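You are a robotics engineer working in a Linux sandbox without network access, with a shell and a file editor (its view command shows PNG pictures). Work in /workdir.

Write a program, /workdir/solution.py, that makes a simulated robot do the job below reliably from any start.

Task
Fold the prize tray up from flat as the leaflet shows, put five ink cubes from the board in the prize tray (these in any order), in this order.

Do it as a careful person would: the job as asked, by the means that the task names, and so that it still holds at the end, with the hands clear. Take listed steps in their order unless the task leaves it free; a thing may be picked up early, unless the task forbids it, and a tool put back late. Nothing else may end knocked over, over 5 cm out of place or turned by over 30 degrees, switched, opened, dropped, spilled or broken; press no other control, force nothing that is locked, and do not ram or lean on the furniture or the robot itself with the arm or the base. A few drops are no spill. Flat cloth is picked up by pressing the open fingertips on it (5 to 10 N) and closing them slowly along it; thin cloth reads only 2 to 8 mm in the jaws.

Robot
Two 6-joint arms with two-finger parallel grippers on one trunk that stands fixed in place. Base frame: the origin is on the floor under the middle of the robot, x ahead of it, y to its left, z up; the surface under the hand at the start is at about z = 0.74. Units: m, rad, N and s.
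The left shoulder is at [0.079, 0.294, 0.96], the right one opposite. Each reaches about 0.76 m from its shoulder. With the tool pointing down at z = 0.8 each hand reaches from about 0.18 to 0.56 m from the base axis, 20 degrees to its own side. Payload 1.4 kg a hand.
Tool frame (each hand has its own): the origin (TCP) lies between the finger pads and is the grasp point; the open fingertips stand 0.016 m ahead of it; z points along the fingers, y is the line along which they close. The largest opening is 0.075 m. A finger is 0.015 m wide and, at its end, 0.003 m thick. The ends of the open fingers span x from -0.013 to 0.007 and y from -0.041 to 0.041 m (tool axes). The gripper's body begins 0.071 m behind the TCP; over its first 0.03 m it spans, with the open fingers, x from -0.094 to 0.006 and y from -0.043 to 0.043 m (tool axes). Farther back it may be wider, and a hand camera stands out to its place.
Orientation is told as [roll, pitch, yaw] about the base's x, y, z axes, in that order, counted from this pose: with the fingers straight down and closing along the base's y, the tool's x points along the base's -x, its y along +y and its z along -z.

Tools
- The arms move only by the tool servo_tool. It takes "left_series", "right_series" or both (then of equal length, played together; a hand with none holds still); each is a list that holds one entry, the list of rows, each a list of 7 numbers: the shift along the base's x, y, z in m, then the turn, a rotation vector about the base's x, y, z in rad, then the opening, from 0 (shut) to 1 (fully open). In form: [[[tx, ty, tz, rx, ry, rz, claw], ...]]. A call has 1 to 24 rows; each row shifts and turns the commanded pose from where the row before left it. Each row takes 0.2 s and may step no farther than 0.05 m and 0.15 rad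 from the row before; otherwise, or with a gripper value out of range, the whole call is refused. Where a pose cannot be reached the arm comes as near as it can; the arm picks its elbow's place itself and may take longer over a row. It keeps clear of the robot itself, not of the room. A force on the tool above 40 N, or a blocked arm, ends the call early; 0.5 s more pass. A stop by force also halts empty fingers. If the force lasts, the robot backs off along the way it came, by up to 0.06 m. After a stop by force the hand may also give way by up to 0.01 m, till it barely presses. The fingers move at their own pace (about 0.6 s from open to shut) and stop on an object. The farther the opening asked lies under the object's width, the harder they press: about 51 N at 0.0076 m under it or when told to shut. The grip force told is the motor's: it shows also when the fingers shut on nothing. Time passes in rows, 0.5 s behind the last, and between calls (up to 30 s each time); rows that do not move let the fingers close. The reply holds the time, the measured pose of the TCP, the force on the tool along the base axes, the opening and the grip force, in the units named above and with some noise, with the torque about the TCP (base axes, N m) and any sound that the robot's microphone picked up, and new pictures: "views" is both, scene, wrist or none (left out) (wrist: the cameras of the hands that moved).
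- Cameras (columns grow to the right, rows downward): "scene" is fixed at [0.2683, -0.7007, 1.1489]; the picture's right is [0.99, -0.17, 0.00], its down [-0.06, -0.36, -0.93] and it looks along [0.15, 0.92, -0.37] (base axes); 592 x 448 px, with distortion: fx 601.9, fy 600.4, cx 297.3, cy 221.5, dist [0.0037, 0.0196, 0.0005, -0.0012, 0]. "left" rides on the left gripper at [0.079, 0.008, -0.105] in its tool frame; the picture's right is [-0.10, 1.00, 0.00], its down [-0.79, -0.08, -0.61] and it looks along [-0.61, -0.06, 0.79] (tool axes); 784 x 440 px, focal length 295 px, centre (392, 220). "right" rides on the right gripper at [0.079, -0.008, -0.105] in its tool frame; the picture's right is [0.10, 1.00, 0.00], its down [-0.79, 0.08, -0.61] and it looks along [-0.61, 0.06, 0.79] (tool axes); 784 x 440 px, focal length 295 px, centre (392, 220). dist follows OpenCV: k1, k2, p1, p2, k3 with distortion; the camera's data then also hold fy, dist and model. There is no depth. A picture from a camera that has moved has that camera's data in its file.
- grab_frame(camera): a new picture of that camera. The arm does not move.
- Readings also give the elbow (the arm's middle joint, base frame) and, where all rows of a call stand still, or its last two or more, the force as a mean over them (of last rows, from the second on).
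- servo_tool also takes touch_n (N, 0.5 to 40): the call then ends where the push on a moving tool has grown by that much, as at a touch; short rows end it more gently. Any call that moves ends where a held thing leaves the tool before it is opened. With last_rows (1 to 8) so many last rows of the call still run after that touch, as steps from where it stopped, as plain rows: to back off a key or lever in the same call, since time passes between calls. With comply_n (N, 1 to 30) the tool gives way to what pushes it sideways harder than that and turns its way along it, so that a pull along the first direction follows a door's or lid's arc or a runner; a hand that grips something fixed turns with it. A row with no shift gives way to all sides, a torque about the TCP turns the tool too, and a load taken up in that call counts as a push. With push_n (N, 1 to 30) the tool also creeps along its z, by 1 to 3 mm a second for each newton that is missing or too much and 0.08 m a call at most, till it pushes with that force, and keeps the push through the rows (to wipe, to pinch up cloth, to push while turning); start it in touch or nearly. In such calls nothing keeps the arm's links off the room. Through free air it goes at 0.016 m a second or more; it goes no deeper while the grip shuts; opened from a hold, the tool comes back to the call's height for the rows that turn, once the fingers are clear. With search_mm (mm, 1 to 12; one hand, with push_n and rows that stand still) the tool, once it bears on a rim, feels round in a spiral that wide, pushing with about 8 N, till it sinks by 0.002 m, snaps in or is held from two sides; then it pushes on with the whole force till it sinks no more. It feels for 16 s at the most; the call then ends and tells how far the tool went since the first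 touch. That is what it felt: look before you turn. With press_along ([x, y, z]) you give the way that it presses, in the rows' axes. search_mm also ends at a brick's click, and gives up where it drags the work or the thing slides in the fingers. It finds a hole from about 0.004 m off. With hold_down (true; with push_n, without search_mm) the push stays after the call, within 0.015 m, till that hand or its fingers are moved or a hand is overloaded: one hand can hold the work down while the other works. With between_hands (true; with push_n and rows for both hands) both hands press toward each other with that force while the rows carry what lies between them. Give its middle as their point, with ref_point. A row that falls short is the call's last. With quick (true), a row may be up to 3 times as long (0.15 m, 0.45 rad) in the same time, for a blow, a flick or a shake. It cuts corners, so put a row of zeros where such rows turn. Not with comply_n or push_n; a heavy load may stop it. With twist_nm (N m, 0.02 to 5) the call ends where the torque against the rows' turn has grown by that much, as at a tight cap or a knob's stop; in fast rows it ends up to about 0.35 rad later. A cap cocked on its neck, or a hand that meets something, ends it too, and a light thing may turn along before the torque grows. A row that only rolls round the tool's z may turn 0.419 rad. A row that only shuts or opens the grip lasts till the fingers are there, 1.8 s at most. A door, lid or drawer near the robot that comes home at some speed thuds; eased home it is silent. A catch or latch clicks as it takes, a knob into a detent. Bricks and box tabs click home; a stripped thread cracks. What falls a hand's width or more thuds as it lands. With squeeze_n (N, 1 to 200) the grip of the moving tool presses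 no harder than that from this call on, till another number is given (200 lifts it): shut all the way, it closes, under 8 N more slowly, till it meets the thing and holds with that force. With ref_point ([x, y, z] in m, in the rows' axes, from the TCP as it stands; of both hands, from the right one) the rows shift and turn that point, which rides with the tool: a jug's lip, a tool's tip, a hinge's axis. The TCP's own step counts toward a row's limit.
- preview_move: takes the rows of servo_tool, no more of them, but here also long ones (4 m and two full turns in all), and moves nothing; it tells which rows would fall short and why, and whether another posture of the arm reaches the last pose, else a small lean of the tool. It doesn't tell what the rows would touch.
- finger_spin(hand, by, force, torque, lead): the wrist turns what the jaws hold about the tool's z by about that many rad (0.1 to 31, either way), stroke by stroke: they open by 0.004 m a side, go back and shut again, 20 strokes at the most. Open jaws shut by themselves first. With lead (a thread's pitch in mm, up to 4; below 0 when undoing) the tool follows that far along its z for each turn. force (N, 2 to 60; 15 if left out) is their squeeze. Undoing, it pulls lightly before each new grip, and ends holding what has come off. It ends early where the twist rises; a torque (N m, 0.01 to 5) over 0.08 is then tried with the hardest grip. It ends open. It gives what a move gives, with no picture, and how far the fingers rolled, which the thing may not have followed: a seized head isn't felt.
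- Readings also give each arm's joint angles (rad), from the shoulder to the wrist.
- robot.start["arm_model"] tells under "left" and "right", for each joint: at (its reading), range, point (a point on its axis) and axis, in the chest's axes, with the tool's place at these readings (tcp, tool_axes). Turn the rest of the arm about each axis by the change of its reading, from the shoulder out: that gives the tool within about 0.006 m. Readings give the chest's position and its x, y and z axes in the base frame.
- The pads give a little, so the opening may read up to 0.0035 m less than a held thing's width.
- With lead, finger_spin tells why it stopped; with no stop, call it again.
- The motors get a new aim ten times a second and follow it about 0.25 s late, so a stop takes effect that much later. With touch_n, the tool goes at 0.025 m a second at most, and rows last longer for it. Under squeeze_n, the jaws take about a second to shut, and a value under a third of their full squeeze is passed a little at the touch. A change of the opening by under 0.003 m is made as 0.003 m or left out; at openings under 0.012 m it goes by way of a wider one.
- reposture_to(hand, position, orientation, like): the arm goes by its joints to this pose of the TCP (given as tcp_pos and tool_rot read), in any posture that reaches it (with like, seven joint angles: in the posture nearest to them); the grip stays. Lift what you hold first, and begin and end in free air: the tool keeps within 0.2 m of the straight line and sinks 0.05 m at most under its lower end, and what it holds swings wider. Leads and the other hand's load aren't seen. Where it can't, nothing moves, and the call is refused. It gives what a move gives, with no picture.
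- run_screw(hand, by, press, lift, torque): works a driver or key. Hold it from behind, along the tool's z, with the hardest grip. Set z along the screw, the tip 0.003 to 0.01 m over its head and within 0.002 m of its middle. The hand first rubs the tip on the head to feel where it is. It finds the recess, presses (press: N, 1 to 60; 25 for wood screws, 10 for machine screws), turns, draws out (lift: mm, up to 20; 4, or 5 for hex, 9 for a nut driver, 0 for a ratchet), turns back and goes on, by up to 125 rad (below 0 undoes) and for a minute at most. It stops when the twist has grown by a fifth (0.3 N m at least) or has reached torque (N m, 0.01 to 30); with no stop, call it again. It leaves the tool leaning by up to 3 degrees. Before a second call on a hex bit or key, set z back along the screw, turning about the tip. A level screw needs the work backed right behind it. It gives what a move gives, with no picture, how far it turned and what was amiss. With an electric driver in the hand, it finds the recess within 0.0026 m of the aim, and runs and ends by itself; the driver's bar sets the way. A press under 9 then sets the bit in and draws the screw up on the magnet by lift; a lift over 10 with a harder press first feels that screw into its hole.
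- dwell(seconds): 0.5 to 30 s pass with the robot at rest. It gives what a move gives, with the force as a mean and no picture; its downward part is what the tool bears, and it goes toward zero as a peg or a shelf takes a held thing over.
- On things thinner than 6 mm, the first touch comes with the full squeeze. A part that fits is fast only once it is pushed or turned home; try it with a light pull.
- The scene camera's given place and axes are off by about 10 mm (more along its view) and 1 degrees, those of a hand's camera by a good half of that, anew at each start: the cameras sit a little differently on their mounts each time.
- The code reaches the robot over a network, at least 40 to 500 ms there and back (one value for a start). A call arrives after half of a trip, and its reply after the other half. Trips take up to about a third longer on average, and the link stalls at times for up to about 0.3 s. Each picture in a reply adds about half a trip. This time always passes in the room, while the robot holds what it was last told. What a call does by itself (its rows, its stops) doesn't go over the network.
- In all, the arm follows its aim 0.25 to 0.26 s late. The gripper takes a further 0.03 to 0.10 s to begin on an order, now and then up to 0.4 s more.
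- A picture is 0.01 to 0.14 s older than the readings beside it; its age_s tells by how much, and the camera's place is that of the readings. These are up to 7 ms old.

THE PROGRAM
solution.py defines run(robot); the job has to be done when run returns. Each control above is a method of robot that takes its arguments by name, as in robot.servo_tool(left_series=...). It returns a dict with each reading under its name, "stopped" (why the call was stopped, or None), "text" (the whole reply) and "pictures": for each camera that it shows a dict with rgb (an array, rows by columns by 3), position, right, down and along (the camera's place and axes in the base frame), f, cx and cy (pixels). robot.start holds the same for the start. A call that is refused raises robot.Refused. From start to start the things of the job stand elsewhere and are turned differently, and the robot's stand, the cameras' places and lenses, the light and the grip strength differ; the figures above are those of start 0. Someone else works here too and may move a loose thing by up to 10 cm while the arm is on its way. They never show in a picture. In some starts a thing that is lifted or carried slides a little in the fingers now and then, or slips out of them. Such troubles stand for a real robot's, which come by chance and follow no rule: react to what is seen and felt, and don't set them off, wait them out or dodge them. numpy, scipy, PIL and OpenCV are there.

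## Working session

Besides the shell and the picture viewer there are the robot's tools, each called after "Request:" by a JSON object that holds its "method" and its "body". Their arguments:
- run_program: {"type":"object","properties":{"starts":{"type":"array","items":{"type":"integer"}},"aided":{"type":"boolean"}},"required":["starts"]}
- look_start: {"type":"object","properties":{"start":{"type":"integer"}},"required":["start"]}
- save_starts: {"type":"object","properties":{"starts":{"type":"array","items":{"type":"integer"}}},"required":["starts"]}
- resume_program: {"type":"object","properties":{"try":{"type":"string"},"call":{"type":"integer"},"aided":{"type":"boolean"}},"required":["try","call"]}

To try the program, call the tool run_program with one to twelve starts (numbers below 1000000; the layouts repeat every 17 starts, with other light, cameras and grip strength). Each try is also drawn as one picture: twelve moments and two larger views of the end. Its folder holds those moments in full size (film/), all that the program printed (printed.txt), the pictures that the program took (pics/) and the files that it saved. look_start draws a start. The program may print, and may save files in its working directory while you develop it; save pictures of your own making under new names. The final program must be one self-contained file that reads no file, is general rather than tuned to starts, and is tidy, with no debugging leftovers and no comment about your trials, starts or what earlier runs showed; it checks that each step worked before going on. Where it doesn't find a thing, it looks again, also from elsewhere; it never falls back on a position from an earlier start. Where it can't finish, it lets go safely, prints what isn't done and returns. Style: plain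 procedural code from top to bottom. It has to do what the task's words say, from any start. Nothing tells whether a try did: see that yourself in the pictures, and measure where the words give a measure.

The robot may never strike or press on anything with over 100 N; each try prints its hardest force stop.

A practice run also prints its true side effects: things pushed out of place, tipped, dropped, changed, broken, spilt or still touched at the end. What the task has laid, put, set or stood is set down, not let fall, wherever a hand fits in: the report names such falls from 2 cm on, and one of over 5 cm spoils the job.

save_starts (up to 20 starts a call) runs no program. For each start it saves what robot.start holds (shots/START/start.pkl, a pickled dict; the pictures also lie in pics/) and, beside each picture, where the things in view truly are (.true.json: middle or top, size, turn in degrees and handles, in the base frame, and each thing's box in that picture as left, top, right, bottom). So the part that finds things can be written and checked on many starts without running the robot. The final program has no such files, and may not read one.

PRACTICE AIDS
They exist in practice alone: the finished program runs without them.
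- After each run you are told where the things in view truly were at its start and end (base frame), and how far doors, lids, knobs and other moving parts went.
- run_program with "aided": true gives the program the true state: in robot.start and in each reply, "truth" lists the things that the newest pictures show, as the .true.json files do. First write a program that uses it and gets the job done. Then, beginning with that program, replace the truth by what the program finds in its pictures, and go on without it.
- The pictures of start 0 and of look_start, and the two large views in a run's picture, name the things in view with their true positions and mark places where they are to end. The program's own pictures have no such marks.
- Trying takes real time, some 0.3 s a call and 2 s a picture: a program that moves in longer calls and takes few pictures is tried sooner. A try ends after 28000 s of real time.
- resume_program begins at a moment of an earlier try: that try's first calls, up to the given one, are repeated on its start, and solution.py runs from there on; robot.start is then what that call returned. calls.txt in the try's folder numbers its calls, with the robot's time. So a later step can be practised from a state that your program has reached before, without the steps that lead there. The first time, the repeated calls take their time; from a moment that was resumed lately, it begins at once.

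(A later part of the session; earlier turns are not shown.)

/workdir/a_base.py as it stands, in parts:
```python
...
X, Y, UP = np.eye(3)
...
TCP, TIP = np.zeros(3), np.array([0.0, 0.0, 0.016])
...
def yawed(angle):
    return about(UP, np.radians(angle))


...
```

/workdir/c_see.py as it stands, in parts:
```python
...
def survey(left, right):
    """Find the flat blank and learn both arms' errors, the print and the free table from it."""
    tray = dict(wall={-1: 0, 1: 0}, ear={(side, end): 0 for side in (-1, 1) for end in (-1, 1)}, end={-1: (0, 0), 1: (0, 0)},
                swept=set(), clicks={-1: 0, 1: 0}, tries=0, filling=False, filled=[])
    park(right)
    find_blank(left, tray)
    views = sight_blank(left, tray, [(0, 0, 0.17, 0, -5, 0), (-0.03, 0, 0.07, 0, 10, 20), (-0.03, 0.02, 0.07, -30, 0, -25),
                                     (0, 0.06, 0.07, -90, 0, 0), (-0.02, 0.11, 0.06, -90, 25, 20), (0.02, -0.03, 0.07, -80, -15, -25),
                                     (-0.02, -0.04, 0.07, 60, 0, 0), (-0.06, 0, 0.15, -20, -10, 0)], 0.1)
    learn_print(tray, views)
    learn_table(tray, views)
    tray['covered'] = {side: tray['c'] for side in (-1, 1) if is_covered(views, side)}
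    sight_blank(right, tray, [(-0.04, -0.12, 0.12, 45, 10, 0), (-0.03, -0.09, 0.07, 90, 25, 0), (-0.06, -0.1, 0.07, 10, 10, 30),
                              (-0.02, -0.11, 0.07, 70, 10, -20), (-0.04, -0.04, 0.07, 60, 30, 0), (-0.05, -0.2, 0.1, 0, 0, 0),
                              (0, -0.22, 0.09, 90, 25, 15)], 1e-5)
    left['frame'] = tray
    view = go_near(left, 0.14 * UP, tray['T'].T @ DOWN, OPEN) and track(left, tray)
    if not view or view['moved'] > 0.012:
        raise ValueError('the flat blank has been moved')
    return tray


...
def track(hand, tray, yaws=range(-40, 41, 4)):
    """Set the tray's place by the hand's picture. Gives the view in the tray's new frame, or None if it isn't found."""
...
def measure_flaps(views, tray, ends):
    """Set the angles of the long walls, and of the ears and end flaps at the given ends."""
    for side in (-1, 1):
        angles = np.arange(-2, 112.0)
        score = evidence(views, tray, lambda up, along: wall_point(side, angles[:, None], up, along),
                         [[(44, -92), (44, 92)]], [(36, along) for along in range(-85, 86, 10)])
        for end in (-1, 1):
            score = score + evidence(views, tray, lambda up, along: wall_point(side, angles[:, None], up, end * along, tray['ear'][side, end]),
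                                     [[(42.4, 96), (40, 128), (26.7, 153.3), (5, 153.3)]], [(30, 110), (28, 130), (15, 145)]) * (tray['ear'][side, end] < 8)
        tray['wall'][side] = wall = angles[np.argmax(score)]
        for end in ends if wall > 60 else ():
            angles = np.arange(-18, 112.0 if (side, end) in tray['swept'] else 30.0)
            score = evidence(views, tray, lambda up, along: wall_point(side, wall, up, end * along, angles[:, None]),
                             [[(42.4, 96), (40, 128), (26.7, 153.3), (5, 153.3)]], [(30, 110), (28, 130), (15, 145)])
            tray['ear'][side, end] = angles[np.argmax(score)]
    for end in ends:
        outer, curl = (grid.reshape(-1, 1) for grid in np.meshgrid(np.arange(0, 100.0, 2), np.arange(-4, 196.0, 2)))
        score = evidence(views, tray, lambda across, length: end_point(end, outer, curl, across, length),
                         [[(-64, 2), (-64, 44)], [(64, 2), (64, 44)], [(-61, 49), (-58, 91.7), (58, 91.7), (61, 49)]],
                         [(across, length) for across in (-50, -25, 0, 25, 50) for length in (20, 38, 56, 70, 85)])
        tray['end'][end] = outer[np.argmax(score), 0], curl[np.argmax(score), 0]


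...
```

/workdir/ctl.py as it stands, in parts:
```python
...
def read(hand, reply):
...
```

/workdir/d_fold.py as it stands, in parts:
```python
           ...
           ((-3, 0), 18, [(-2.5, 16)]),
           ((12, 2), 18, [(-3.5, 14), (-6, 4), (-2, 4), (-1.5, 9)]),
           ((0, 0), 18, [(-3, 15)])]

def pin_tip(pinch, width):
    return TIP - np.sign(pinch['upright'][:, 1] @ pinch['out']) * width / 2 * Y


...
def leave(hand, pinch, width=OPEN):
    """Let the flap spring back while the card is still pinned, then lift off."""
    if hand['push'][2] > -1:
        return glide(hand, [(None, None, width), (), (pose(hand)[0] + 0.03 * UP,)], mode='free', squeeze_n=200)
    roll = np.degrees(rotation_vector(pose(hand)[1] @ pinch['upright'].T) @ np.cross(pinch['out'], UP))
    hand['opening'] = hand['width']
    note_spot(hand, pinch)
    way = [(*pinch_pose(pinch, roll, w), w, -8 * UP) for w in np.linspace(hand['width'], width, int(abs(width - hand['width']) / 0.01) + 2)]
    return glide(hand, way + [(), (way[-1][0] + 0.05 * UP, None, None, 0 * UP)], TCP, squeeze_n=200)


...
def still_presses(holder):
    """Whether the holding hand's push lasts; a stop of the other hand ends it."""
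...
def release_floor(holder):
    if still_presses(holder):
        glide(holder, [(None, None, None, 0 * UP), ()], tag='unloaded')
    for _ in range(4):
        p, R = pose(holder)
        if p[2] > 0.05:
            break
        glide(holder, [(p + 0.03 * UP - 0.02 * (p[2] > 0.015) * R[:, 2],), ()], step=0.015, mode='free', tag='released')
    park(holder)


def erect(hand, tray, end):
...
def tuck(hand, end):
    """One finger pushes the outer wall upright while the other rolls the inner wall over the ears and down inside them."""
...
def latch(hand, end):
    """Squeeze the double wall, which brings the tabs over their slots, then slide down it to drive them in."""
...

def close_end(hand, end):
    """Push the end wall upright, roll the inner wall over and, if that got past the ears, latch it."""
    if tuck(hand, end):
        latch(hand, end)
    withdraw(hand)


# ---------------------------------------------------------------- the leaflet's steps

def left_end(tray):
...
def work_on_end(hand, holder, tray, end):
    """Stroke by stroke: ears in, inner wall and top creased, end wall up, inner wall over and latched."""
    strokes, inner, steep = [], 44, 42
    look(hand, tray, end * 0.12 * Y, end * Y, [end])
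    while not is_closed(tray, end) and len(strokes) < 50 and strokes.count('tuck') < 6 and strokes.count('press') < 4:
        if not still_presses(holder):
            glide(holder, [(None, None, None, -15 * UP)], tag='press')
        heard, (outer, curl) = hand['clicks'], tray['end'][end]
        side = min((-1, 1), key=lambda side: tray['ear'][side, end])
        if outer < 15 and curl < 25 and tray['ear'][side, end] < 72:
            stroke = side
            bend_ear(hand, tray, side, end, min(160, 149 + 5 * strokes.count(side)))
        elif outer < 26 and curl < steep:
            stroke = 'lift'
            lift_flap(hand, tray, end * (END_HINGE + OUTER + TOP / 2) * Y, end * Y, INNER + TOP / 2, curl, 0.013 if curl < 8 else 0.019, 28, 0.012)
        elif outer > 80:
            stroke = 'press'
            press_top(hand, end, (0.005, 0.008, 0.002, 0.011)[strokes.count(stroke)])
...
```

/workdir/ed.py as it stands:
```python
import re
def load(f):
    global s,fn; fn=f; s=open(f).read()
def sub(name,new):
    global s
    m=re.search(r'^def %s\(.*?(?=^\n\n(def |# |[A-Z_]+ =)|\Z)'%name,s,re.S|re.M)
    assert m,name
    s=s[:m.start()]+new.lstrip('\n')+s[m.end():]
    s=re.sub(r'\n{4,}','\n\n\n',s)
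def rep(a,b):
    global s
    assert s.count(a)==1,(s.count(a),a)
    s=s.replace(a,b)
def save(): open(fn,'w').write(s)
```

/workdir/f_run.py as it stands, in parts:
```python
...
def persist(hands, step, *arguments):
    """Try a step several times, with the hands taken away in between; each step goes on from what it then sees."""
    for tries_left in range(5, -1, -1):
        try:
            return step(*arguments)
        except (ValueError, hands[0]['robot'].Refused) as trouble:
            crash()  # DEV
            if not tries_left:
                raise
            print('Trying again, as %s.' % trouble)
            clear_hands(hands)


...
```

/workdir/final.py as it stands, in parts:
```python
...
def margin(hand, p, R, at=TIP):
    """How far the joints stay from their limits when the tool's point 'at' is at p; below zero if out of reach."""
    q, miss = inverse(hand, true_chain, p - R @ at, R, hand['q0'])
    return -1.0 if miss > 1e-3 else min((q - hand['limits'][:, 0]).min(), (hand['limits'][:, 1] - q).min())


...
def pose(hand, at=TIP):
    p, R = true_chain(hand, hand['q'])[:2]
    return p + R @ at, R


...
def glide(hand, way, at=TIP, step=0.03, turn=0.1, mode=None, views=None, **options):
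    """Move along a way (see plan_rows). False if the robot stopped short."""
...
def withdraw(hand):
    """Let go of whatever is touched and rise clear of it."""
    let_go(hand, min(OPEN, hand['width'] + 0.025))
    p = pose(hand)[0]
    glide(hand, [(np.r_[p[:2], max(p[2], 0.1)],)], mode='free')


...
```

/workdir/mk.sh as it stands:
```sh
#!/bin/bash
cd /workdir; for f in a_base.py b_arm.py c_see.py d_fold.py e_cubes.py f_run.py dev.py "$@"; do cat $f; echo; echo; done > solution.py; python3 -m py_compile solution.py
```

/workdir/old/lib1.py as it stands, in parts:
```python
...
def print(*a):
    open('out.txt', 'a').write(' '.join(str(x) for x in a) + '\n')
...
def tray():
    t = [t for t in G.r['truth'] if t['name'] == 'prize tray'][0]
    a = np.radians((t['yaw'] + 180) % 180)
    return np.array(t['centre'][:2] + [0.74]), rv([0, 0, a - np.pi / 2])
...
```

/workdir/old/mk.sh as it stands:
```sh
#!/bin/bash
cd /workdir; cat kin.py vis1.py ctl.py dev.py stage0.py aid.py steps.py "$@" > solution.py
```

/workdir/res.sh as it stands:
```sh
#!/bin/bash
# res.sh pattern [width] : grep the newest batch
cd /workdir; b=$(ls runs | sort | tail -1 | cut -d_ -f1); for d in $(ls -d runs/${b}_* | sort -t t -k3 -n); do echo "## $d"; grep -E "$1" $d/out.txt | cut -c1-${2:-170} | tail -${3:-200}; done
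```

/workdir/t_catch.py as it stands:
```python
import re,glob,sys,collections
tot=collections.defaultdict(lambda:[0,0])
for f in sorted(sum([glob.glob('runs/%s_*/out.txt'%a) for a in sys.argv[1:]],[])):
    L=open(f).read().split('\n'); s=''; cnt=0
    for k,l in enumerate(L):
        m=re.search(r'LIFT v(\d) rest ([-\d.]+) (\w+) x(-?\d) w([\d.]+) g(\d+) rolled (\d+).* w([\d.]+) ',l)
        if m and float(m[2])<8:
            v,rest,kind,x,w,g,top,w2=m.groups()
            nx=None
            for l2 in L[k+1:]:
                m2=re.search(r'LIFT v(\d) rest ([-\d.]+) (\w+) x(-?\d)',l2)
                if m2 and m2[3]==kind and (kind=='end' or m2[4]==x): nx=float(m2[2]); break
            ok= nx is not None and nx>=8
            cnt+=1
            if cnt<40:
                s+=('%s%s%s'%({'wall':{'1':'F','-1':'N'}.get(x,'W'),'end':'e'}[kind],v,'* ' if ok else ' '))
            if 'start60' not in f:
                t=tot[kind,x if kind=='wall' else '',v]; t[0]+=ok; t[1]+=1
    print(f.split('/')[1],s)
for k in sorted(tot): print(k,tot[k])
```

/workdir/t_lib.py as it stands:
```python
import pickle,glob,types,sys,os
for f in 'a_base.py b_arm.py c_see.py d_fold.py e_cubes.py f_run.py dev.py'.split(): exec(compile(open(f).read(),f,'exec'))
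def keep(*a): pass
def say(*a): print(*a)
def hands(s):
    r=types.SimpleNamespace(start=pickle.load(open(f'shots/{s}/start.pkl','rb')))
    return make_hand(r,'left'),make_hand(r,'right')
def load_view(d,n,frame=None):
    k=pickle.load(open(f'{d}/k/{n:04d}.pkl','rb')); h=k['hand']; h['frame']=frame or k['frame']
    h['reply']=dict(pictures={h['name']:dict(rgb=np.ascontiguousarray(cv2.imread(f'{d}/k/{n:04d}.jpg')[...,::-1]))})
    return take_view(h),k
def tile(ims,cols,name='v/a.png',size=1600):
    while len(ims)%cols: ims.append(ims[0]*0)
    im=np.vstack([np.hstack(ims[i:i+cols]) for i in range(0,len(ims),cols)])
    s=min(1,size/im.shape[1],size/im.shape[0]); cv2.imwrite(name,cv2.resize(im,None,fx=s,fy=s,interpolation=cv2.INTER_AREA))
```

```bash
cd /workdir; for s in 77 71 79; do echo "#### $s"; grep -B14 -A16 CRASH runs/074_start$s/out.txt | sed -E 's/ l[a-z]+:\(?(8[3-9]|9[0-3])\)?//g' | cut -c1-190 | grep -v "\^\^\|Traceback"; done
```

```text
#### 77
499 raised 80 l at 0,-122,75 e 0,-27,5 F 3,-10,-2 w1.4 H8  left hand out of reach, approached as far as the arm can: row 1 (row 1: the arm would meet the other arm; short by 0.005 m and 0.01
500 away l at 1,-86,71 e 0,36,-64 F -0,-0,-1 w50.1 H3  left hand out of reach, approached as far as the arm can: row 4 (row 4: the arm would meet the other arm; short by 0.021 m and 0.017 ra
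502  l at -19,-83,121 e 1,-8,1 F 5,-2,-0 w74.2 H2  left hand out of reach, approached as far as the arm can: row 4 (row 4: the arm would meet the other arm; short by 0.008 m and 0.0 rad) | 3
lost 503 p0.20 0.20 [ -80. -130.] -38.9
504  l at 411,173,163 e 28,53,-37 F -5,2,-1 w74.2 H2  left hand out of reach, approached as far as the arm can: row 9 (row 9: the arm would meet the other arm; short by 0.01 m and 0.087 rad)
506  l at -16,-82,120 e 4,-7,-0 F 8,-2,-1 w74.2 H2  left hand out of reach, approached as far as the arm can: row 4 (row 4: the arm would meet the other arm; short by 0.009 m and 0.0 rad) | 
lost 507 p0.21 0.21 [ -56. -144.] -9.5
508  l at 411,174,165 e 28,53,-35 F -5,2,-2 w74.2 H3  left hand out of reach, approached as far as the arm can: row 9 (row 9: the arm would meet the other arm; short by 0.008 m and 0.07 rad)
510  l at -20,-82,119 e 0,-7,-1 F 6,-2,-1 w74.2 H1  left hand out of reach, approached as far as the arm can: row 4 (row 4: the arm would meet the other arm; short by 0.008 m and 0.0 rad) | 
lost 511 p0.20 0.20 [ -57. -144.] -9.4
512  l at 411,174,164 e 28,53,-36 F -5,2,-0 w74.2 H3  left hand out of reach, approached as far as the arm can: row 9 (row 9: the arm would meet the other arm; short by 0.009 m and 0.087 rad
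514  l at -16,-83,121 e 4,-8,1 F 5,-2,-1 w74.2 H2  left hand out of reach, approached as far as the arm can: row 4 (row 4: the arm would meet the other arm; short by 0.009 m and 0.0 rad) | 3
lost 515 p0.21 0.21 [ -56. -145.] -10.5
516  l at 411,175,163 e 28,53,-37 F -4,1,-1 w74.2 H2  left hand out of reach, approached as far as the arm can: row 9 (row 9: the arm would meet the other arm; short by 0.009 m and 0.07 rad)
  File "solution.py", line 1537, in persist
    return step(*arguments)
  File "solution.py", line 1218, in fold_end
    work_on_end(left, right, tray, end)
  File "solution.py", line 1201, in work_on_end
    look(hand, tray, end * 0.12 * Y, end * Y, [end])
  File "solution.py", line 737, in look
    raise ValueError('the tray does not come into clear view')
ValueError: the tray does not come into clear view

519 away l at 411,174,163 e -0,-0,-0 F -4,2,-1 w74.2 H2  | 389,126,88 bw:86 fw:87 rbe:71 rfe:76 riw:(3) row:(17) rwt:(73) 
dropped [-1.1, -0.9, 2.8]
522 released r at 380,124,24 e -3,-5,-11 F -0,-0,-2 w0.0   | 389,126,88 bw:86 fw:87 rbe:71 rfe:76 riw:(3) row:(17) rwt:(73) 
523 released r at 377,117,71 e -0,2,-1 F -1,-1,-3 w0.0   | 389,126,88 bw:86 fw:87 rbe:71 rfe:76 riw:(3) row:(17) rwt:(73) 
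#### 71
631 top 15 l at -1,-122,19 e -0,4,-1 F -1,-8,21 w12.7 H17  | 378,152,-90 bw:(88) fw:(90) lfe:80 liw:-7 lwt:129 rbe:(90) rfe:90 riw:85 row:89 rwt:95 
634 == 378,152,-90 bw:88 fw:90 lbe:76 lfe:(80) low:(9) lwt:(77) rbe:90 rfe:90 riw:85 row:89 rwt:95  SEEN w 90 82 [-1: e 74 80 o 10 c 84] [+1: e 85 84 o 88 c 190]
637 start l at -1,-141,33 e -1,1,-0 F -1,1,3 w29.5 H17  | 378,152,-90 bw:(88) fw:(90) lbe:76 lfe:(80) low:9 lwt:77 rbe:90 rfe:90 riw:85 row:89 rwt:95 
638 start l at 1,-143,31 e 1,-1,-2 F -3,1,-1 w29.5 H17  | 378,152,-90 bw:(88) fw:(90) lbe:(76) lfe:80 low:9 lwt:77 rbe:90 rfe:90 riw:85 row:89 rwt:95 
639 gripped l at 0,-141,32 e 0,1,-1 F -1,2,-0 w1.2 H16  | 378,153,-90 bw:(88) fw:(90) lbe:(76) lfe:80 liw:8 low:9 lwt:77 rbe:90 rfe:90 riw:85 row:89 rwt:94 
640 raised 30 l at 1,-131,45 e 1,0,-4 F 5,-1,-3 w1.2 H16  | 378,153,-90 bw:(88) fw:(90) lbe:(76) lfe:81 liw:3 low:26 lwt:72 rbe:90 rfe:90 riw:85 row:89 rwt:94 
641 raised 55 l at 1,-115,62 e 1,1,-1 F 1,-1,-3 w1.2 H17  | 378,153,-90 bw:(88) fw:(90) lbe:(76) liw:-5 low:56 lwt:54 rbe:90 rfe:90 riw:85 row:89 rwt:94 
642 raised 70 l at -0,-105,67 e -0,-0,-1 F 4,-3,-3 w1.2 H16  | 378,153,-91 bw:(88) fw:(90) lbe:(76) liw:-6 low:70 lwt:44 rbe:90 rfe:90 riw:85 row:89 rwt:94 
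643 raised 80 l at 0,-97,69 e 0,-1,-1 F 5,-4,-4 w1.2 H17  | 378,153,-90 t1 bw:(88) fw:(90) lbe:(76) liw:-9 low:78 lwt:40 rbe:90 rfe:90 riw:85 row:89 rwt:94 
644 raised 45 l at 0,-118,60 e -0,3,3 F -4,3,-3 w1.2 H16  | 378,153,-90 bw:(88) fw:(90) lbe:(76) low:53 lwt:56 rbe:90 rfe:90 riw:85 row:89 rwt:94 
645 away l at -1,-121,125 e -1,-4,5 F 3,-0,-2 w49.9 H17  | 378,153,-90 bw:87 fw:88 lbe:(76) low:(53) lwt:62 rbe:90 rfe:90 riw:85 row:89 rwt:94 
647 == 378,153,-90 bw:87 fw:88 lbe:82 low:(53) lwt:(62) rbe:90 rfe:90 riw:85 row:89 rwt:94  SEEN w 89 85 [-1: e 83 85 o 96 c 194] [+1: e 85 84 o 88 c 190]
651 top pressed l at 15,-90,20 e 15,-6,-28 F -1,1,7 w0.0 H17  | 378,153,-90 bw:(87) fw:(88) lbe:76 lfe:81 low:6 lwt:62 rbe:90 rfe:90 riw:85 row:89 rwt:94 
654 == 378,153,-90 bw:87 fw:90 lbe:76 lfe:(81) low:(6) lwt:(62) rbe:90 rfe:90 riw:85 row:89 rwt:94  SEEN w 89 88 [-1: e 75 79 o 14 c 68] [+1: e 85 84 o 88 c 190]
  File "solution.py", line 1537, in persist
    return step(*arguments)
  File "solution.py", line 1220, in fold_end
    raise ValueError('an end wall has not latched')
ValueError: an end wall has not latched

657 away l at 414,219,122 e -0,-0,-0 F -2,1,-1 w73.7 H16  | 378,153,-90 bw:87 fw:90 lbe:76 lfe:(81) low:(6) lwt:(62) rbe:90 rfe:90 riw:85 row:89 rwt:94 
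660 unloaded r at 388,99,6 e 7,14,4 F -1,-1,1 w0.0   | 378,153,-90 bw:87 fw:90 lbe:76 lfe:82 low:(6) lwt:(62) rbe:90 rfe:90 riw:85 row:89 rwt:94 
661 released r at 378,86,26 e -10,-13,-10 F 2,2,-3 w0.0   | 377,151,-91 bw:87 fw:90 lbe:76 lfe:82 low:(6) lwt:(62) rbe:90 rfe:90 riw:85 row:89 rwt:94 
662 released r at 377,80,76 e 2,2,2 F -0,-0,-2 w0.0   | 377,151,-91 bw:87 fw:90 lbe:76 lfe:82 low:(6) lwt:(62) rbe:90 rfe:90 riw:85 row:89 rwt:94 
665 == 377,151,-91 bw:87 fw:90 lbe:76 lfe:82 low:15 lwt:62 rbe:(90) rfe:(90) riw:85 row:(89) rwt:94 
670 hold 26 r at 1,55,1 e 1,0,-0 F 1,2,19 w0.0   | 377,152,-91 bw:87 fw:90 lbe:(76) lfe:(82) low:(15) lwt:62 rbe:90 rfe:90 riw:85 row:89 rwt:94 
STATE held-1_670 call 670 real 1859 cpu 65
672 == 377,152,-91 bw:87 fw:90 lbe:76 lfe:(82) low:(15) lwt:(62) rbe:90 rfe:90 riw:85 row:89 rwt:94  SEEN w 89 81 [-1: e 78 82 o 18 c 66] [+1: e 85 84 o 88 c 190]
678 near 23 l at 2,-136,18 e 2,-2,-0 F -4,-2,26 w31.2 H19  | 377,152,-91 bw:(87) fw:(90) lbe:76 lfe:(82) liw:4 lwt:69 rbe:90 rfe:90 riw:85 row:89 rwt:94 
679 top 0 l at 1,-130,18 e 2,3,-0 F -3,-3,23 w16.8 H19  | 377,152,-91 bw:(87) fw:(90) lbe:76 lfe:80 liw:6 lwt:95 rbe:(90) rfe:90 riw:85 row:89 rwt:94 
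#### 79
446 tuck 3 20 0 l at -1,94,38 e -1,1,2 F 0,-1,-0 w13.2 H1 STOP stopped in row 2 (left hand): the held thing left the tool; the comman | 363,299,91 bw:85 fw:85 rbe:89 rfe:89 riw:77 row:89 rwt
447 shut 13 l at -1,93,22 e -1,0,2 F -5,-0,3 w11.8 H0  | 363,299,91 bw:84 fw:85 rbe:90 rfe:90 riw:83 row:90 rwt:85 
448 shut 32 l at -0,93,22 e -0,0,2 F -3,0,2 w10.2 H0  | 363,299,91 bw:84 fw:85 rbe:90 rfe:90 riw:91 row:91 rwt:78 
449 slid l at -1,93,20 e -1,-0,6 F -1,2,23 w10.0 H1  | 363,299,91 bw:84 fw:85 rbe:90 rfe:90 riw:93 row:91 rwt:77 
450 slid l at -1,93,20 e -1,0,13 F -3,2,27 w9.6 H0  | 363,299,91 bw:84 fw:85 rbe:90 rfe:90 riw:94 row:91 rwt:77 
453 up l at -0,94,29 e -0,1,-5 F 0,1,-3 w12.6 H1  | 363,300,91 t1 bw:84 fw:84 rbe:89 rfe:89 riw:80 row:89 rwt:84 
454 up l at -0,93,33 e -0,0,-1 F 6,2,-3 w12.6 H1  | 363,300,91 t1 bw:84 fw:84 rbe:89 rfe:89 riw:77 row:89 rwt:84 
455 shut 14 l at 0,93,33 e 0,0,3 F -0,1,2 w9.6 H0  | 363,300,91 t1 bw:84 fw:84 rbe:91 rfe:91 riw:84 row:91 rwt:82 
456 shut 32 l at 0,93,33 e 0,0,3 F 0,0,2 w9.6 H1  | 363,300,91 t1 bw:84 fw:84 rbe:92 rfe:92 riw:86 row:91 rwt:82 
457 slid l at -1,92,25 e -1,-1,1 F 2,0,18 w6.2 H0  heard: click, click | 363,296,91 bw:85 fw:85 rbe:90 rfe:90 riw:92 row:90 rwt:88 
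460 away l at -4,90,101 e -3,-2,1 F 2,2,-2 w31.2 H1  | 362,296,91 bw:87 fw:87 rbe:(90) rfe:(90) riw:91 row:89 rwt:89 
462 == 362,296,91 bw:87 fw:87 rbe:(90) rfe:90 riw:91 row:(89) rwt:89  SEEN w 84 88 [-1: e 0 0 o 0 c 0] [+1: e 84 84 o 88 c 188]
dropped [0.8, 2.3, 0.3]
464 released r at -3,-61,6 e 1,-3,-1 F -0,-1,2 w0.0   | 362,296,91 bw:87 fw:87 rbe:(90) rfe:(90) riw:91 row:(89) rwt:89 
  File "solution.py", line 1537, in persist
    return step(*arguments)
  File "solution.py", line 1221, in fold_end
    release_floor(right)
  File "solution.py", line 1048, in release_floor
    glide(holder, [(p + 0.03 * UP - 0.02 * (p[2] > 0.015) * R[:, 2],), ()], step=0.015, mode='free', tag='released')
  File "solution.py", line 245, in glide
    rows, states = plan_rows(hand, way, at, step, turn, mode)
  File "solution.py", line 227, in plan_rows
    raise ValueError('the %s hand cannot reach a place that it needs' % hand['name'])
ValueError: the right hand cannot reach a place that it needs

467 away l at 386,361,116 e -0,-0,-0 F -0,-0,1 w74.2 H1  | 362,296,91 bw:87 fw:87 rbe:(90) rfe:90 riw:(91) row:(89) rwt:89 
dropped [-1.6, -2.3, 1.6]
CRASH and['name'])
ValueError: the right hand cannot reach a place that it needs

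During handling of the above exception, another exception occurred:

  File "solution.py", line 1527, in clear_hands
    step(hand)
  File "solution.py", line 1048, in release_floor
    glide(holder, [(p + 0.03 * UP - 0.02 * (p[2] > 0.015) * R[:, 2],), ()], step=0.015, mode='free', tag='released')
  File "solution.py", line 245, in glide
    rows, states = plan_rows(hand, way, at, step, turn, mode)
  File "solution.py", line 227, in plan_rows
    raise ValueError('the %s hand cannot reach a place that it needs' % hand['name'])
```

```bash
cd /workdir; python3 t_catch.py 074; ./res.sh "STOP" 150 | sed -E 's/stopped in row//; s/the force on the tool passed its limit.*\|/FORCE |/'
```

```text
074_start69 F1 F2 F3 F4 F6 F7 F8 N0 N2 N3 N4 N5 N6 N7 F8 F0* N2 N3* e8 e0* e3 e4* 
074_start71 N1 F2 F3 F4 F5* N8 N2 N3* e7 e8 e0* e5 e6 e7 e8* 
074_start74 F1 N2* F3 F4 F5 F6 F7 F8 F0 F4 F5 F6 F7 F8 F1 F2 F3 F4* e7 e8 e0* e3 e4* 
074_start76 F2 N3 F4 N5 F6 N7 F8 N0 N1 F2 N3* F7 F8 F0 F1 F2* e6 e7 e8 e0* e4 e5* 
074_start77 N1 N2 N3* F6* e0 e1 e2* e6 e7 e8* 
074_start79 N1 N2* F6 F7 F8 F0 F1 F2* e5 e6 e7 e8 e0* e5 e6 e7 e8 e0 e1 e2 e3 e4 e5 e6 e7 e8 e0 e1 e2 e3 e4* 
074_start81 F1 F2 F3 F4 F6* N0 N1 N2 N3 N4* e8 e0* e3 e4 e5 e6 e7 e8 e0 e1 e2 e3 e4 e5* e7 e8 e0 e1* 
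074_start83 F1 F2* N5 N6* e1 e2 e3 e4* e0 e1 e2* 
074_start84 W1* F4 F5* e8 e0* e5 e6 e7 e8* 
074_start94 N1 N2 N3 N4 N5* F8 F0* e3 e4 e5 e6* e0 e1* 
('end', '', '0') [7, 14]
('end', '', '1') [2, 8]
('end', '', '2') [2, 6]
('end', '', '3') [0, 8]
('end', '', '4') [4, 9]
('end', '', '5') [2, 9]
('end', '', '6') [1, 9]
('end', '', '7') [0, 11]
('end', '', '8') [3, 14]
('wall', '-0', '1') [1, 1]
('wall', '-1', '0') [0, 3]
('wall', '-1', '1') [0, 6]
('wall', '-1', '2') [2, 8]
('wall', '-1', '3') [4, 8]
('wall', '-1', '4') [1, 3]
('wall', '-1', '5') [1, 4]
('wall', '-1', '6') [1, 2]
('wall', '-1', '7') [0, 2]
('wall', '-1', '8') [0, 1]
('wall', '1', '0') [2, 5]
('wall', '1', '1') [0, 7]
('wall', '1', '2') [3, 9]
('wall', '1', '3') [0, 5]
('wall', '1', '4') [1, 8]
('wall', '1', '5') [2, 4]
('wall', '1', '6') [2, 7]
('wall', '1', '7') [0, 5]
('wall', '1', '8') [0, 8]
## runs/074_start69
77  l at 76,-1,19 e 3,-0,2 F 1,1,0 w60.8 H1 STOP  3 (left hand): FORCE | 446,152,-109 
123  l at -78,7,20 e -2,0,4 F 0,-0,4 w66.6 H0 STOP  2 (left hand): FORCE | 436,151,-107 
222 folded 158 in48 l at 36,-2,31 e 12,-1,10 F 2,-0,1 w23.4 H1 STOP  18 (left hand): FORCE | 377,159,-
281  l at -71,3,19 e -1,2,2 F 0,-0,1 w65.9 H-0 STOP  3 (left hand): FORCE | 432,161,-91 bw:82 fw:27 
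392 LIFT v1 rest 16.0 end x0 w62.1 g13 rolled 28 l at -14,148,33 e -2,8,3 F 1,2,1 w42.9 H2 STOP  6 (left hand): the held thing left the 
## runs/074_start71
84 folded 142 in45 l at 39,2,30 e 16,1,5 F -4,1,5 w53.0 H-1 STOP  8 (left hand): FORCE | 345,156,85 f
179  l at -68,2,18 e -1,1,1 F 1,-0,-1 w68.9 H-0 STOP  3 (left hand): FORCE | 388,138,89 bw:34 fw:85 l
219 folded 158 in46 l at -31,2,27 e -6,2,6 F 1,-1,0 w26.2 H1 STOP  14 (left hand): FORCE | 409,138,88 
## runs/074_start74
242  l at 77,-6,20 e 4,-1,3 F 1,-0,1 w65.6 H-0 STOP  3 (left hand): FORCE | 392,268,-90 fw:82 
292 LIFT v5 rest 14.0 wall x1 w68.0 g10 rolled 36 l at 53,3,35 e 3,-1,2 F 1,0,2 w43.6 H-0 STOP  7 (left hand): the arm was blocked (hand
300 LIFT v6 rest 34.0 wall x1 w57.2 g2 rolled 36 l at 46,0,26 e 5,-2,-2 F -3,-1,3 w37.8 H1 STOP  7 (left hand): the force on the tool pa
339 folded 158 in49 l at 38,0,25 e 16,1,4 F 1,-1,-1 w23.8 H1 STOP  20 (left hand): FORCE | 370,265,-90
## runs/074_start76
26  l at -79,7,19 e -3,-2,3 F 1,-2,1 w66.9 H-1 STOP  2 (left hand): FORCE | 360,238,111 
263 LIFT v4 rest 31.0 wall x1 w67.8 g8 rolled 30 l at 49,3,30 e 5,4,0 F -4,2,1 w52.2 H-0 STOP  6 (left hand): the force on the tool pass
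592 tuck 3 20 0 l at 7,-92,19 e 7,0,-17 F 0,1,1 w15.3 H1 STOP  4 (left hand): FORCE | 375,173,-90 bw:
628 top 15 l at -1,-127,22 e 1,-2,1 F -2,-0,0 w12.6 H1 STOP  4 (left hand): the held thing left the tool; the comman | 374,170,-91 bw:(9
## runs/074_start77
224 LIFT v3 rest 10.0 end x0 w60.5 g8 rolled 28 l at -14,150,31 e -0,8,0 F 0,1,2 w43.4 H0 STOP  6 (left hand): the held thing left the t
451 top 9 l at -0,-131,20 e 0,-2,0 F -1,-0,1 w10.1 H2 STOP  4 (left hand): the held thing left the tool; the comman | 389,171,91 bw:(89)
486 top 15 l at 1,-128,21 e 1,-2,0 F -1,-0,1 w11.2 H1 STOP  3 (left hand): the held thing left the tool; the comman | 390,150,89 bw:90 f
## runs/074_start79
105  l at 76,-1,19 e 3,3,2 F 0,-0,0 w62.2 H1 STOP  3 (left hand): FORCE | 362,306,91 bw:81 
174 LIFT v3 rest 19.0 wall x1 w66.6 g8 rolled 36 l at 50,-1,32 e 0,3,0 F 1,1,1 w42.0 H0 STOP  7 (left hand): the force on the tool passe
207 folded 158 in50 l at 34,-3,27 e 12,0,6 F 1,-1,0 w24.8 H-0 STOP  20 (left hand): FORCE | 329,301,93
398 top 15 l at 3,127,22 e -1,2,1 F 1,1,1 w14.2 H1 STOP  4 (left hand): the held thing left the tool; the comman | 365,305,91 bw:(73) fw
427 tuck 3 20 0 l at -6,84,60 e -6,-8,24 F -1,-1,3 w22.6 H2 STOP  5 (left hand): FORCE | 362,298,91 b
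446 tuck 3 20 0 l at -1,94,38 e -1,1,2 F 0,-1,-0 w13.2 H1 STOP  2 (left hand): the held thing left the tool; the comman | 363,299,91 bw:
## runs/074_start81
68  l at 76,1,19 e 3,-2,3 F 1,-0,-0 w63.7 H-0 STOP  3 (left hand): FORCE | 430,171,-87 
86 LIFT v7 rest 15.0 wall x1 w66.7 g9 rolled 36 l at 55,-0,33 e 4,-1,0 F 2,-1,-1 w41.3 H-0 STOP  7 (left hand): the arm was blocked; the
195  l at -68,1,19 e 2,0,2 F -0,-0,1 w60.7 H-0 STOP  3 (left hand): FORCE | 429,210,-91 bw:82 fw:38 
560  l at 14,-154,30 e 1,9,-54 F -1,-0,1 w45.2 H0 STOP  4 (left hand): the held thing left the tool; the comman | 391,156,91 bw:(92) fw:
## runs/074_start83
81 folded 158 in48 l at 37,1,33 e 14,-1,12 F -0,-0,0 w56.9 H-0 STOP  9 (left hand): FORCE | 373,56,-1
89 folded 158 in50 l at 33,1,29 e 11,-1,8 F 1,-0,-1 w24.2 H-0 STOP  17 (left hand): FORCE | 352,63,-11
130  l at -65,-0,19 e 0,-0,2 F 1,0,1 w65.8 H0 STOP  3 (left hand): FORCE | 382,95,-91 bw:78 fw:37 
230 LIFT v3 rest 4.0 end x0 w55.4 g4 rolled 28 l at -17,157,29 e -1,7,-1 F 1,0,1 w40.8 H2 STOP  6 (left hand): the held thing left the t
426 LIFT v2 rest 2.0 end x-0 w51.7 g12 rolled 28 l at 14,-158,29 e 1,-7,0 F -1,0,1 w38.7 H2 STOP  6 (left hand): the held thing left the
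## runs/074_start84
268  l at 2,130,22 e -0,-23,-56 F 0,-0,0 w10.6 H0 STOP  4 (left hand): the held thing left the tool; the comman | 391,135,-94 bw:(84) fw
## runs/074_start94
455  l at -2,-93,35 e -2,-2,-5 F 2,-1,3 w41.7 H1 STOP  1 (right hand): FORCE | 393,174,91 bw:(87) fw:(
```

```bash
cd /workdir; f() { awk -v a=$2 -v b=$3 '$1 ~ /^[0-9]+$/ {n=$1} n>=a && n<=b' runs/074_start$1/out.txt | sed -E "s/ $4[a-z]+:\(?-?[0-9]+\)?//g; s/ [bf]w:\(?[0-9]+\)?//g; s/\[[+-]1: e [0-9]+ [0-9]+ o (8[0-9]|9[0-9]) c (1[89][0-9])\]/[shut]/; s/stopped in row//; s/; the comman//" | cut -c1-170; }; f 77 445 499 l | grep -v " start "; echo; f 71 470 634 r | grep -E " == |near|top 15|top 0|STOP|tuck 3|raised 45|shut|slid"
```

```text
449 near 23 l at 0,-137,16 e 1,-2,-2 F -4,-3,23 w32.8 H17  | 390,179,91 rbe:(80) rfe:76 riw:10 rwt:70 
450 top 0 l at -1,-130,16 e -0,3,-2 F -2,-3,21 w15.7 H16  | 390,179,91 rbe:80 rfe:76 riw:14 rwt:96 
451 top 9 l at -0,-131,20 e 0,-2,0 F -1,-0,1 w10.1 H2 STOP  4 (left hand): the held thing left the tool | 389,171,91 rbe:80 rfe:76 riw:8 rwt:80 
455 == 388,149,90 rbe:80 rfe:76 riw:(10) rwt:(70)  SEEN w 93 79 [-1: e 74 80 o 2 c 84] [shut]
dropped [-0.6, -0.8, 1.3]
457 press r at -2,15,1 e 2,1,-5 F 1,1,17 w0.0   | 388,149,90 rbe:80 rfe:76 riw:(10) rwt:(70) 
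461 gripped l at 2,-143,26 e 2,3,-1 F -3,0,0 w1.4 H16  | 388,149,90 rbe:80 rfe:76 riw:15 rwt:72 
462 raised 30 l at 2,-133,45 e 2,-1,-3 F 4,-2,-2 w1.4 H16  | 389,149,89 rbe:81 rfe:78 riw:10 row:27 rwt:65 
463 raised 55 l at 1,-116,62 e 1,-0,-1 F 2,-1,-5 w1.4 H16  | 389,150,89 rbe:86 rfe:86 row:55 rwt:49 
464 raised 70 l at 1,-103,67 e 1,1,-1 F 5,-2,-3 w1.4 H15  | 389,150,89 rbe:88 rfe:88 row:73 rwt:37 
465 raised 80 l at -1,-96,68 e -1,-1,-2 F 5,-3,-4 w1.4 H14  | 390,150,88 rbe:89 rfe:89 riw:-4 row:82 rwt:32 
466 raised 45 l at -2,-119,60 e -2,2,3 F -4,3,-3 w1.4 H16  | 390,150,88 rbe:86 rfe:86 riw:7 row:54 rwt:49 
467 away l at -4,-119,124 e -2,-0,3 F 1,1,-3 w49.8 H16  | 390,150,88 rbe:(86) rfe:(86) riw:7 row:(54) rwt:54 
469 == 390,150,88 rbe:(86) rfe:83 riw:7 row:(54) rwt:(54)  SEEN w 89 78 [shut] [+1: e 84 84 o 80 c 190]
474 top pressed l at 19,-105,11 e 19,-14,-36 F -0,-1,2 w0.0 H15  | 390,150,89 rbe:63 rfe:76 riw:7 row:3 rwt:54 
477 == 390,151,89 rbe:61 rfe:76 riw:(7) row:(3) rwt:(54)  SEEN w 90 80 [-1: e 75 64 o 4 c 66] [shut]
483 near 23 l at 1,-136,16 e 1,-1,-2 F -2,-2,22 w31.9 H16  | 390,151,89 rbe:63 rfe:76 riw:12 rwt:62 
484 top 0 l at 1,-129,16 e 1,3,-2 F -3,-3,23 w16.5 H15  | 390,151,89 rbe:63 rfe:76 riw:14 rwt:95 
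485 top 9 l at 1,-125,17 e 0,4,-3 F -0,-7,20 w12.6 H16  | 390,151,89 rbe:63 rfe:76 riw:-14 rwt:129 
486 top 15 l at 1,-128,21 e 1,-2,0 F -1,-0,1 w11.2 H1 STOP  3 (left hand): the held thing left the tool | 390,150,89 rbe:63 rfe:77 riw:10 rwt:94 
489 == 388,129,88 rbe:63 rfe:76 riw:(12) row:(4) rwt:(72)  SEEN w 90 80 [-1: e 77 2 o 2 c 92] [shut]
dropped [0.4, -1.7, 1.7]
491 press r at -6,-8,6 e 0,0,-0 F -1,-1,-1 w0.0   right hand out of reach, approached as far as the arm can: row 1 (row 1: the arm would meet the other arm; short by 0.01
495 gripped l at 2,-142,25 e 2,1,-2 F -4,0,0 w1.4 H2  | 388,131,88 rbe:63 rfe:76 riw:16 row:4 rwt:74 
496 raised 30 l at 2,-137,43 e 2,-6,-6 F -1,-2,-6 w1.4 H4  | 389,133,88 t2 rbe:65 rfe:76 riw:10 row:16 rwt:74 
497 raised 55 l at 2,-131,63 e 2,-14,0 F -0,-6,-5 w1.4 H6  | 389,133,88 t7 rbe:67 rfe:76 riw:5 row:18 rwt:78 
498 raised 70 l at 1,-123,75 e 1,-19,7 F 4,-10,-3 w1.4 H7  | 389,132,88 t10 rbe:69 rfe:77 riw:-6 row:20 rwt:90 
499 raised 80 l at 0,-122,75 e 0,-27,5 F 3,-10,-2 w1.4 H8  left hand out of reach, approached as far as the arm can: row 1 (row 1: the arm would meet the other arm; short

479 == 373,147,-89 lbe:76 lfe:80 liw:(37)  v0,38
489 == 373,147,-89 lbe:76 lfe:80 liw:(45)  v0,48
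495 near 21 l at -4,-139,19 e -0,-3,1 F -3,-3,23 w31.4 H18  | 373,147,-89 lbe:76 lfe:(80) liw:68 lwt:6 
496 top 0 l at -3,-133,18 e 2,1,-0 F -4,-3,21 w19.4 H19  | 373,147,-89 lbe:76 lfe:(80) liw:85 lwt:7 
498 top 15 l at -4,-125,20 e -0,2,-0 F -5,-5,20 w11.0 H20  | 373,147,-89 lbe:77 lfe:80 liw:17 lwt:104 
501 == 373,147,-89 lbe:76 lfe:80 liw:(45) lwt:(51)  v0,100
510 raised 45 l at -2,-118,61 e -2,2,4 F -3,3,-3 w1.2 H18  | 375,149,-90 lbe:(76) lfe:86 liw:26 low:55 lwt:28 
513 == 375,149,-90 lbe:83 lfe:(86) liw:29 low:(55) lwt:(36)  SEEN w 89 84 [shut] [+1: e 85 84 o 88 c 190]
521 == 375,149,-90 lbe:76 lfe:80 liw:(29) lwt:(36)  SEEN w 89 88 [-1: e 78 79 o 8 c 68] [shut]
527 near 23 l at -5,-137,19 e -1,-2,0 F -3,-3,22 w31.2 H17  | 375,149,-90 lbe:76 lfe:(80) liw:35 lwt:42 
528 top 0 l at -3,-130,18 e 1,3,0 F -3,-2,23 w17.5 H18  | 375,149,-90 lbe:76 lfe:80 liw:26 lwt:87 
530 top 15 l at -5,-122,20 e -1,3,-0 F -0,-7,21 w14.4 H18  | 375,149,-90 lbe:86 lfe:80 lwt:122 
533 == 375,149,-90 lbe:76 lfe:(80) liw:19 lwt:(65)  SEEN w 88 82 [-1: e 78 80 o 2 c 94] [shut]
543 raised 45 l at -1,-116,60 e -1,4,3 F -6,3,-3 w1.2 H18  | 377,151,-90 t1 lbe:(76) lfe:87 liw:15 low:60 lwt:33 
546 == 377,151,-90 lbe:82 lfe:(87) liw:19 low:(60) lwt:(46)  SEEN w 89 84 [shut] [+1: e 85 84 o 88 c 190]
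553 == 377,151,-90 lbe:76 lfe:(81) liw:19 low:(6) lwt:(47)  SEEN w 89 82 [-1: e 75 81 o 14 c 70] [shut]
559 near 23 l at 2,-137,18 e 2,-2,-0 F -4,-3,26 w30.7 H18  | 377,151,-90 lbe:76 lfe:(81) liw:23 lwt:51 
560 top 0 l at 2,-130,18 e 2,3,-0 F -2,-2,26 w16.3 H18  | 377,151,-90 lbe:76 lfe:80 liw:19 lwt:91 
562 top 15 l at -0,-123,20 e -0,3,-0 F -3,-7,22 w13.2 H17  | 377,151,-90 lbe:83 lfe:80 liw:-4 lwt:126 
565 == 377,151,-90 lbe:76 lfe:(80) liw:13 low:(11) lwt:(69)  SEEN w 89 87 [-1: e 78 80 o 6 c 92] [shut]
575 raised 45 l at -0,-116,58 e -0,5,1 F -4,4,-4 w1.2 H16  | 378,152,-90 t1 lbe:(76) lfe:87 liw:11 low:61 lwt:36 
578 == 378,152,-90 lbe:82 lfe:(87) liw:13 low:(61) lwt:(51)  SEEN w 89 84 [shut] [+1: e 85 84 o 88 c 190]
586 == 378,152,-90 lbe:76 lfe:(80) liw:13 lwt:(51)  SEEN w 89 88 [-1: e 78 78 o 10 c 66] [shut]
592 near 24 l at 1,-135,18 e 2,-0,-0 F -2,-2,23 w27.8 H18  | 378,152,-90 lbe:76 lfe:80 liw:20 lwt:59 
593 top 0 l at 1,-130,18 e 2,3,-0 F -3,-2,23 w16.8 H17  | 378,152,-90 lbe:76 lfe:80 liw:18 lwt:93 
595 top 15 l at -0,-122,20 e -0,3,-0 F -0,-7,22 w13.4 H17  | 378,152,-90 lbe:84 lfe:80 liw:-9 lwt:131 
598 == 378,152,-90 lbe:76 lfe:(80) liw:3 low:(8) lwt:(73)  v10,80
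604 near 24 l at 0,-135,19 e 1,-1,0 F -3,-4,25 w30.2 H17  | 378,152,-90 lbe:76 lfe:80 liw:3 lwt:73 
605 top 0 l at -1,-129,18 e 0,3,1 F -2,-3,24 w16.8 H17  | 378,152,-90 lbe:76 lfe:80 liw:10 lwt:96 
607 top 15 l at -1,-121,20 e -0,4,-1 F -0,-8,22 w13.9 H16  | 378,152,-90 lbe:86 lfe:80 liw:-5 lwt:129 
610 == 378,152,-90 lbe:76 lfe:(80) liw:5 low:(8) lwt:(74)  v12,82
616 near 23 l at -1,-136,19 e 1,-1,0 F -0,-3,25 w30.0 H17  | 378,152,-90 lbe:76 lfe:(80) liw:5 lwt:74 
617 top 0 l at -0,-130,18 e 1,3,0 F -3,-2,24 w16.6 H17  | 378,152,-90 lbe:76 lfe:80 liw:10 lwt:96 
619 top 15 l at -2,-122,20 e -0,4,-0 F 0,-8,21 w13.0 H17  | 378,152,-90 lbe:84 lfe:80 liw:-13 lwt:134 
622 == 378,152,-90 lbe:76 lfe:(80) low:(9) lwt:(77)  SEEN w 90 82 [-1: e 74 80 o 10 c 82] [shut]
628 near 23 l at 2,-137,18 e 2,-2,-0 F -4,-3,25 w30.7 H16  | 378,152,-90 lbe:76 lfe:(80) lwt:77 
629 top 0 l at 1,-130,18 e 2,3,0 F -3,-1,24 w15.6 H16  | 378,152,-90 lbe:76 lfe:80 liw:6 lwt:95 
631 top 15 l at -1,-122,19 e -0,4,-1 F -1,-8,21 w12.7 H17  | 378,152,-90 lbe:84 lfe:80 liw:-7 lwt:129 
634 == 378,152,-90 lbe:76 lfe:(80) low:(9) lwt:(77)  SEEN w 90 82 [-1: e 74 80 o 10 c 84] [shut]
```

```bash
cd /workdir
cat > p2.py <<'E'
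exec(open('ed.py').read())
load('c_see.py')
rep("""        outer, curl = (grid.reshape(-1, 1) for grid in np.meshgrid(np.arange(0, 100.0, 2), np.arange(-4, 196.0, 2)))
""","""        most = (100.0, 196.0) if tray['doubled'][end] else (70.0, 130.0)
        outer, curl = (grid.reshape(-1, 1) for grid in np.meshgrid(np.arange(0, most[0], 2), np.arange(-4, most[1], 2)))
""")
rep("swept=set(), clicks={-1: 0, 1: 0}, tries=0,","swept=set(), doubled={-1: False, 1: False}, clicks={-1: 0, 1: 0}, tries=0,")
save()
load('d_fold.py')
rep("""           ((12, 2), 18, [(-3.5, 14), (-6, 4), (-2, 4), (-1.5, 9)]),
""","")
rep("""    if hand['push'][2] > -1:
        return glide(hand, [(None, None, width), (), (pose(hand)[0] + 0.03 * UP,)], mode='free', squeeze_n=200)
""","""    if hand['push'][2] > -1:
        p, R = pose(hand, pin_tip(pinch, hand['width']) - pin_tip(pinch, width))
        hand['opening'] = hand['width']
        return glide(hand, [(p, R, width), (), (p + 0.03 * UP,)], TCP, step=0.008, mode='free', squeeze_n=200)
""")
sub('close_end','''def close_end(hand, end):
    """Push the end wall upright, roll the inner wall over and latch it. True if the jaws came to hold the double wall."""
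    doubled = tuck(hand, end)
    if doubled:
        latch(hand, end)
        doubled = hand['width'] < 0.014
    withdraw(hand)
    return doubled
''')
rep("            close_end(hand, end)\n","            tray['doubled'][end] = close_end(hand, end)\n")
rep("""        p, R = pose(holder)
        if p[2] > 0.05:
            break
        glide(holder, [(p + 0.03 * UP - 0.02 * (p[2] > 0.015) * R[:, 2],), ()], step=0.015, mode='free', tag='released')
""","""        p, R = pose(holder)
        goals = [p + 0.03 * UP - back * R[:, 2] for back in ((0.02,) if p[2] > 0.015 else (0, 0.02))] + [p - 0.03 * R[:, 2]]
        goals = [goal for goal in goals if margin(holder, goal, R) > 0]
        if p[2] > 0.05 or not goals:
            break
        glide(holder, [(goals[0],), ()], step=0.015, mode='free', tag='released')
""")
rep("""        if not still_presses(holder):
            glide(holder, [(None, None, None, -15 * UP)], tag='press')
""","""        if not still_presses(holder):
            if end * pose(holder)[0][1] > -0.035:
                raise ValueError('the tray has slid under the holding hand')
            glide(holder, [(None, None, None, -15 * UP)], tag='press')
""")
save()
load('f_run.py')
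rep("range(5, -1, -1)","range(7, -1, -1)")
save()
E
python3 p2.py; cat > t_end.py <<'E'
exec(open('t_lib.py').read())
def say(*a): pass
for d in sys.argv[1:]:
    cal=pickle.load(open(d+'/cal.pkl','rb'))[2][2]
    prev=None; o=[]
    for f in sorted(glob.glob(d+'/k/*.pkl')):
        k=pickle.load(open(f,'rb')); fo=k.get('focus')
        if not fo or not fo[2]: prev=None; continue
        n=int(f[-8:-4])
        if fo[3]==0: prev=n; continue
        if prev is None: continue
        K=k['known']; tray=dict(cal,**k['frame']); end=fo[2][0]
        ff = 1 if yawed(K['prize tray']['yaw'] - 90)[:, 1] @ tray['T'][:, 1] > 0 else -1
        a = lambda n: K.get('prize tray ' + n, {}).get('now', 0.0)
        S, N = {-ff: 'back', ff: 'front'}, {-ff: 'left', ff: 'right'}
        if not 15<a(N[end]+' outer wall')<85: continue
        views=[]
        for m in (prev,n):
            kk=pickle.load(open(f'{d}/k/{m:04d}.pkl','rb')); t=dict(cal,**kk['frame']); h=kk['hand']; h['frame']=t
            h['reply']=dict(pictures={h['name']:dict(rgb=np.ascontiguousarray(cv2.imread(f'{d}/k/{m:04d}.jpg')[...,::-1]))})
            views.append(track(h,t))
        if None in views: continue
        t['swept']={(s,end) for s in (-1,1)}; t['doubled']={-1:False,1:False}
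        measure_flaps(views,t,[end])
        o.append('%d:%d,%d/%d,%d'%(n,*t['end'][end],a(N[end]+' outer wall'),a(N[end]+' inner wall')+a(N[end]+' wall top')))
    print(d[5:],' '.join(o),flush=True)
E
(timeout 250 python3 t_end.py runs/074_start{71,77,69,74,76} > c1.txt & timeout 250 python3 t_end.py runs/074_start{79,81,83,84,94} > c2.txt; wait); cat c1.txt c2.txt; ./res.sh "hold [0-9]|press r" 70 | tr '\n' ' ' | sed 's/##/\n/g' | sed -E 's/ e [0-9,-]+ F [0-9,-]+ w0.0 +\| [0-9,-]+//g; s/ [a-z]+:[^ ]*//g' | cut -c1-220
```

```text
074_start71 347:42,64/51,68 513:32,78/54,65 546:30,80/59,65 578:30,78/61,63 647:40,62/52,62 697:38,66/61,61
074_start77 271:42,62/54,66 469:40,68/54,61 533:10,88/16,75 546:28,78/56,61
074_start69 431:44,58/55,67 580:30,80/52,65
074_start74 450:36,74/51,65 591:36,72/56,64
074_start76 427:42,64/53,68 579:42,62/52,67 618:50,90/68,94 645:32,74/62,64
074_start79 414:34,80/54,67 432:54,92/51,94 816:34,70/53,60
074_start81 336:34,78/56,66 648:32,78/55,65
074_start83 319:38,68/50,68 336:52,92/78,95 485:36,72/53,68
074_start84 284:36,74/57,64 452:34,76/47,68
074_start94 305:40,66/56,66 439:30,84/52,67 458:50,98/80,101

 runs/074_start69 348 hold 26 r at -1,-67,1 b 397 press r at -1,-60,1 471 hold 26 r at 1,54,1 f 
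 runs/074_start71 229 hold 26 r at -1,-67,1 bw 388 hold 26 r at 2,54,1  670 hold 26 r at 1,55,1 f 
 runs/074_start74 356 hold 26 r at -1,-67,-0 bw 497 hold 26 r at 0,52,0 
 runs/074_start76 312 hold 26 r at -2,-66,0 484 hold 26 r at -0,54,1 599 press r at -3,51,1 633 press r at -7,23,0 fw 
 runs/074_start77 166 hold 26 r at -1,-66,1 bw 229 press r at -5,-53,1 328 hold 26 r at 1,53,1  457 press r at -2,15,1 491 press r at -6,-8,6 e 0,0,-0 F -1,-1,-1 w0.0   right hand out of re 531 hold 26 r at 0,53,1 f 
 runs/074_start79 243 hold 26 r at -1,-66,1 bw 403 press r at -1,-59,1  434 press r at 4,-48,1 488 hold 32 r at -2,45,1 
 runs/074_start81 253 hold 26 r at 0,-66,1 386 hold 26 r at -1,55,1 564 press r at -2,50,2 
 runs/074_start83 181 hold 26 r at -0,-66,0 bw 235 press r at 3,-56,1 378 hold 26 r at -0,55,1 f 431 press r at 0,44,1 
 runs/074_start84 171 hold 26 r at -1,-66,1 272 press r at -1,-58,2 326 hold 26 r at 0,53,2 
 runs/074_start94 203 hold 26 r at -1,-65,1 bw 344 hold 26 r at -1,54,1 460 press r at -3,41,1 495 press r at -4,37,2 f 
```

```bash
cd /workdir; sed -i 's/if end \* pose(holder)\[0\]\[1\] > -0.035:/if end * pose(holder)[0][1] > -0.025:/' d_fold.py; ./mk.sh; cp solution.py sol_075.py
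```

```text
(no output)
```

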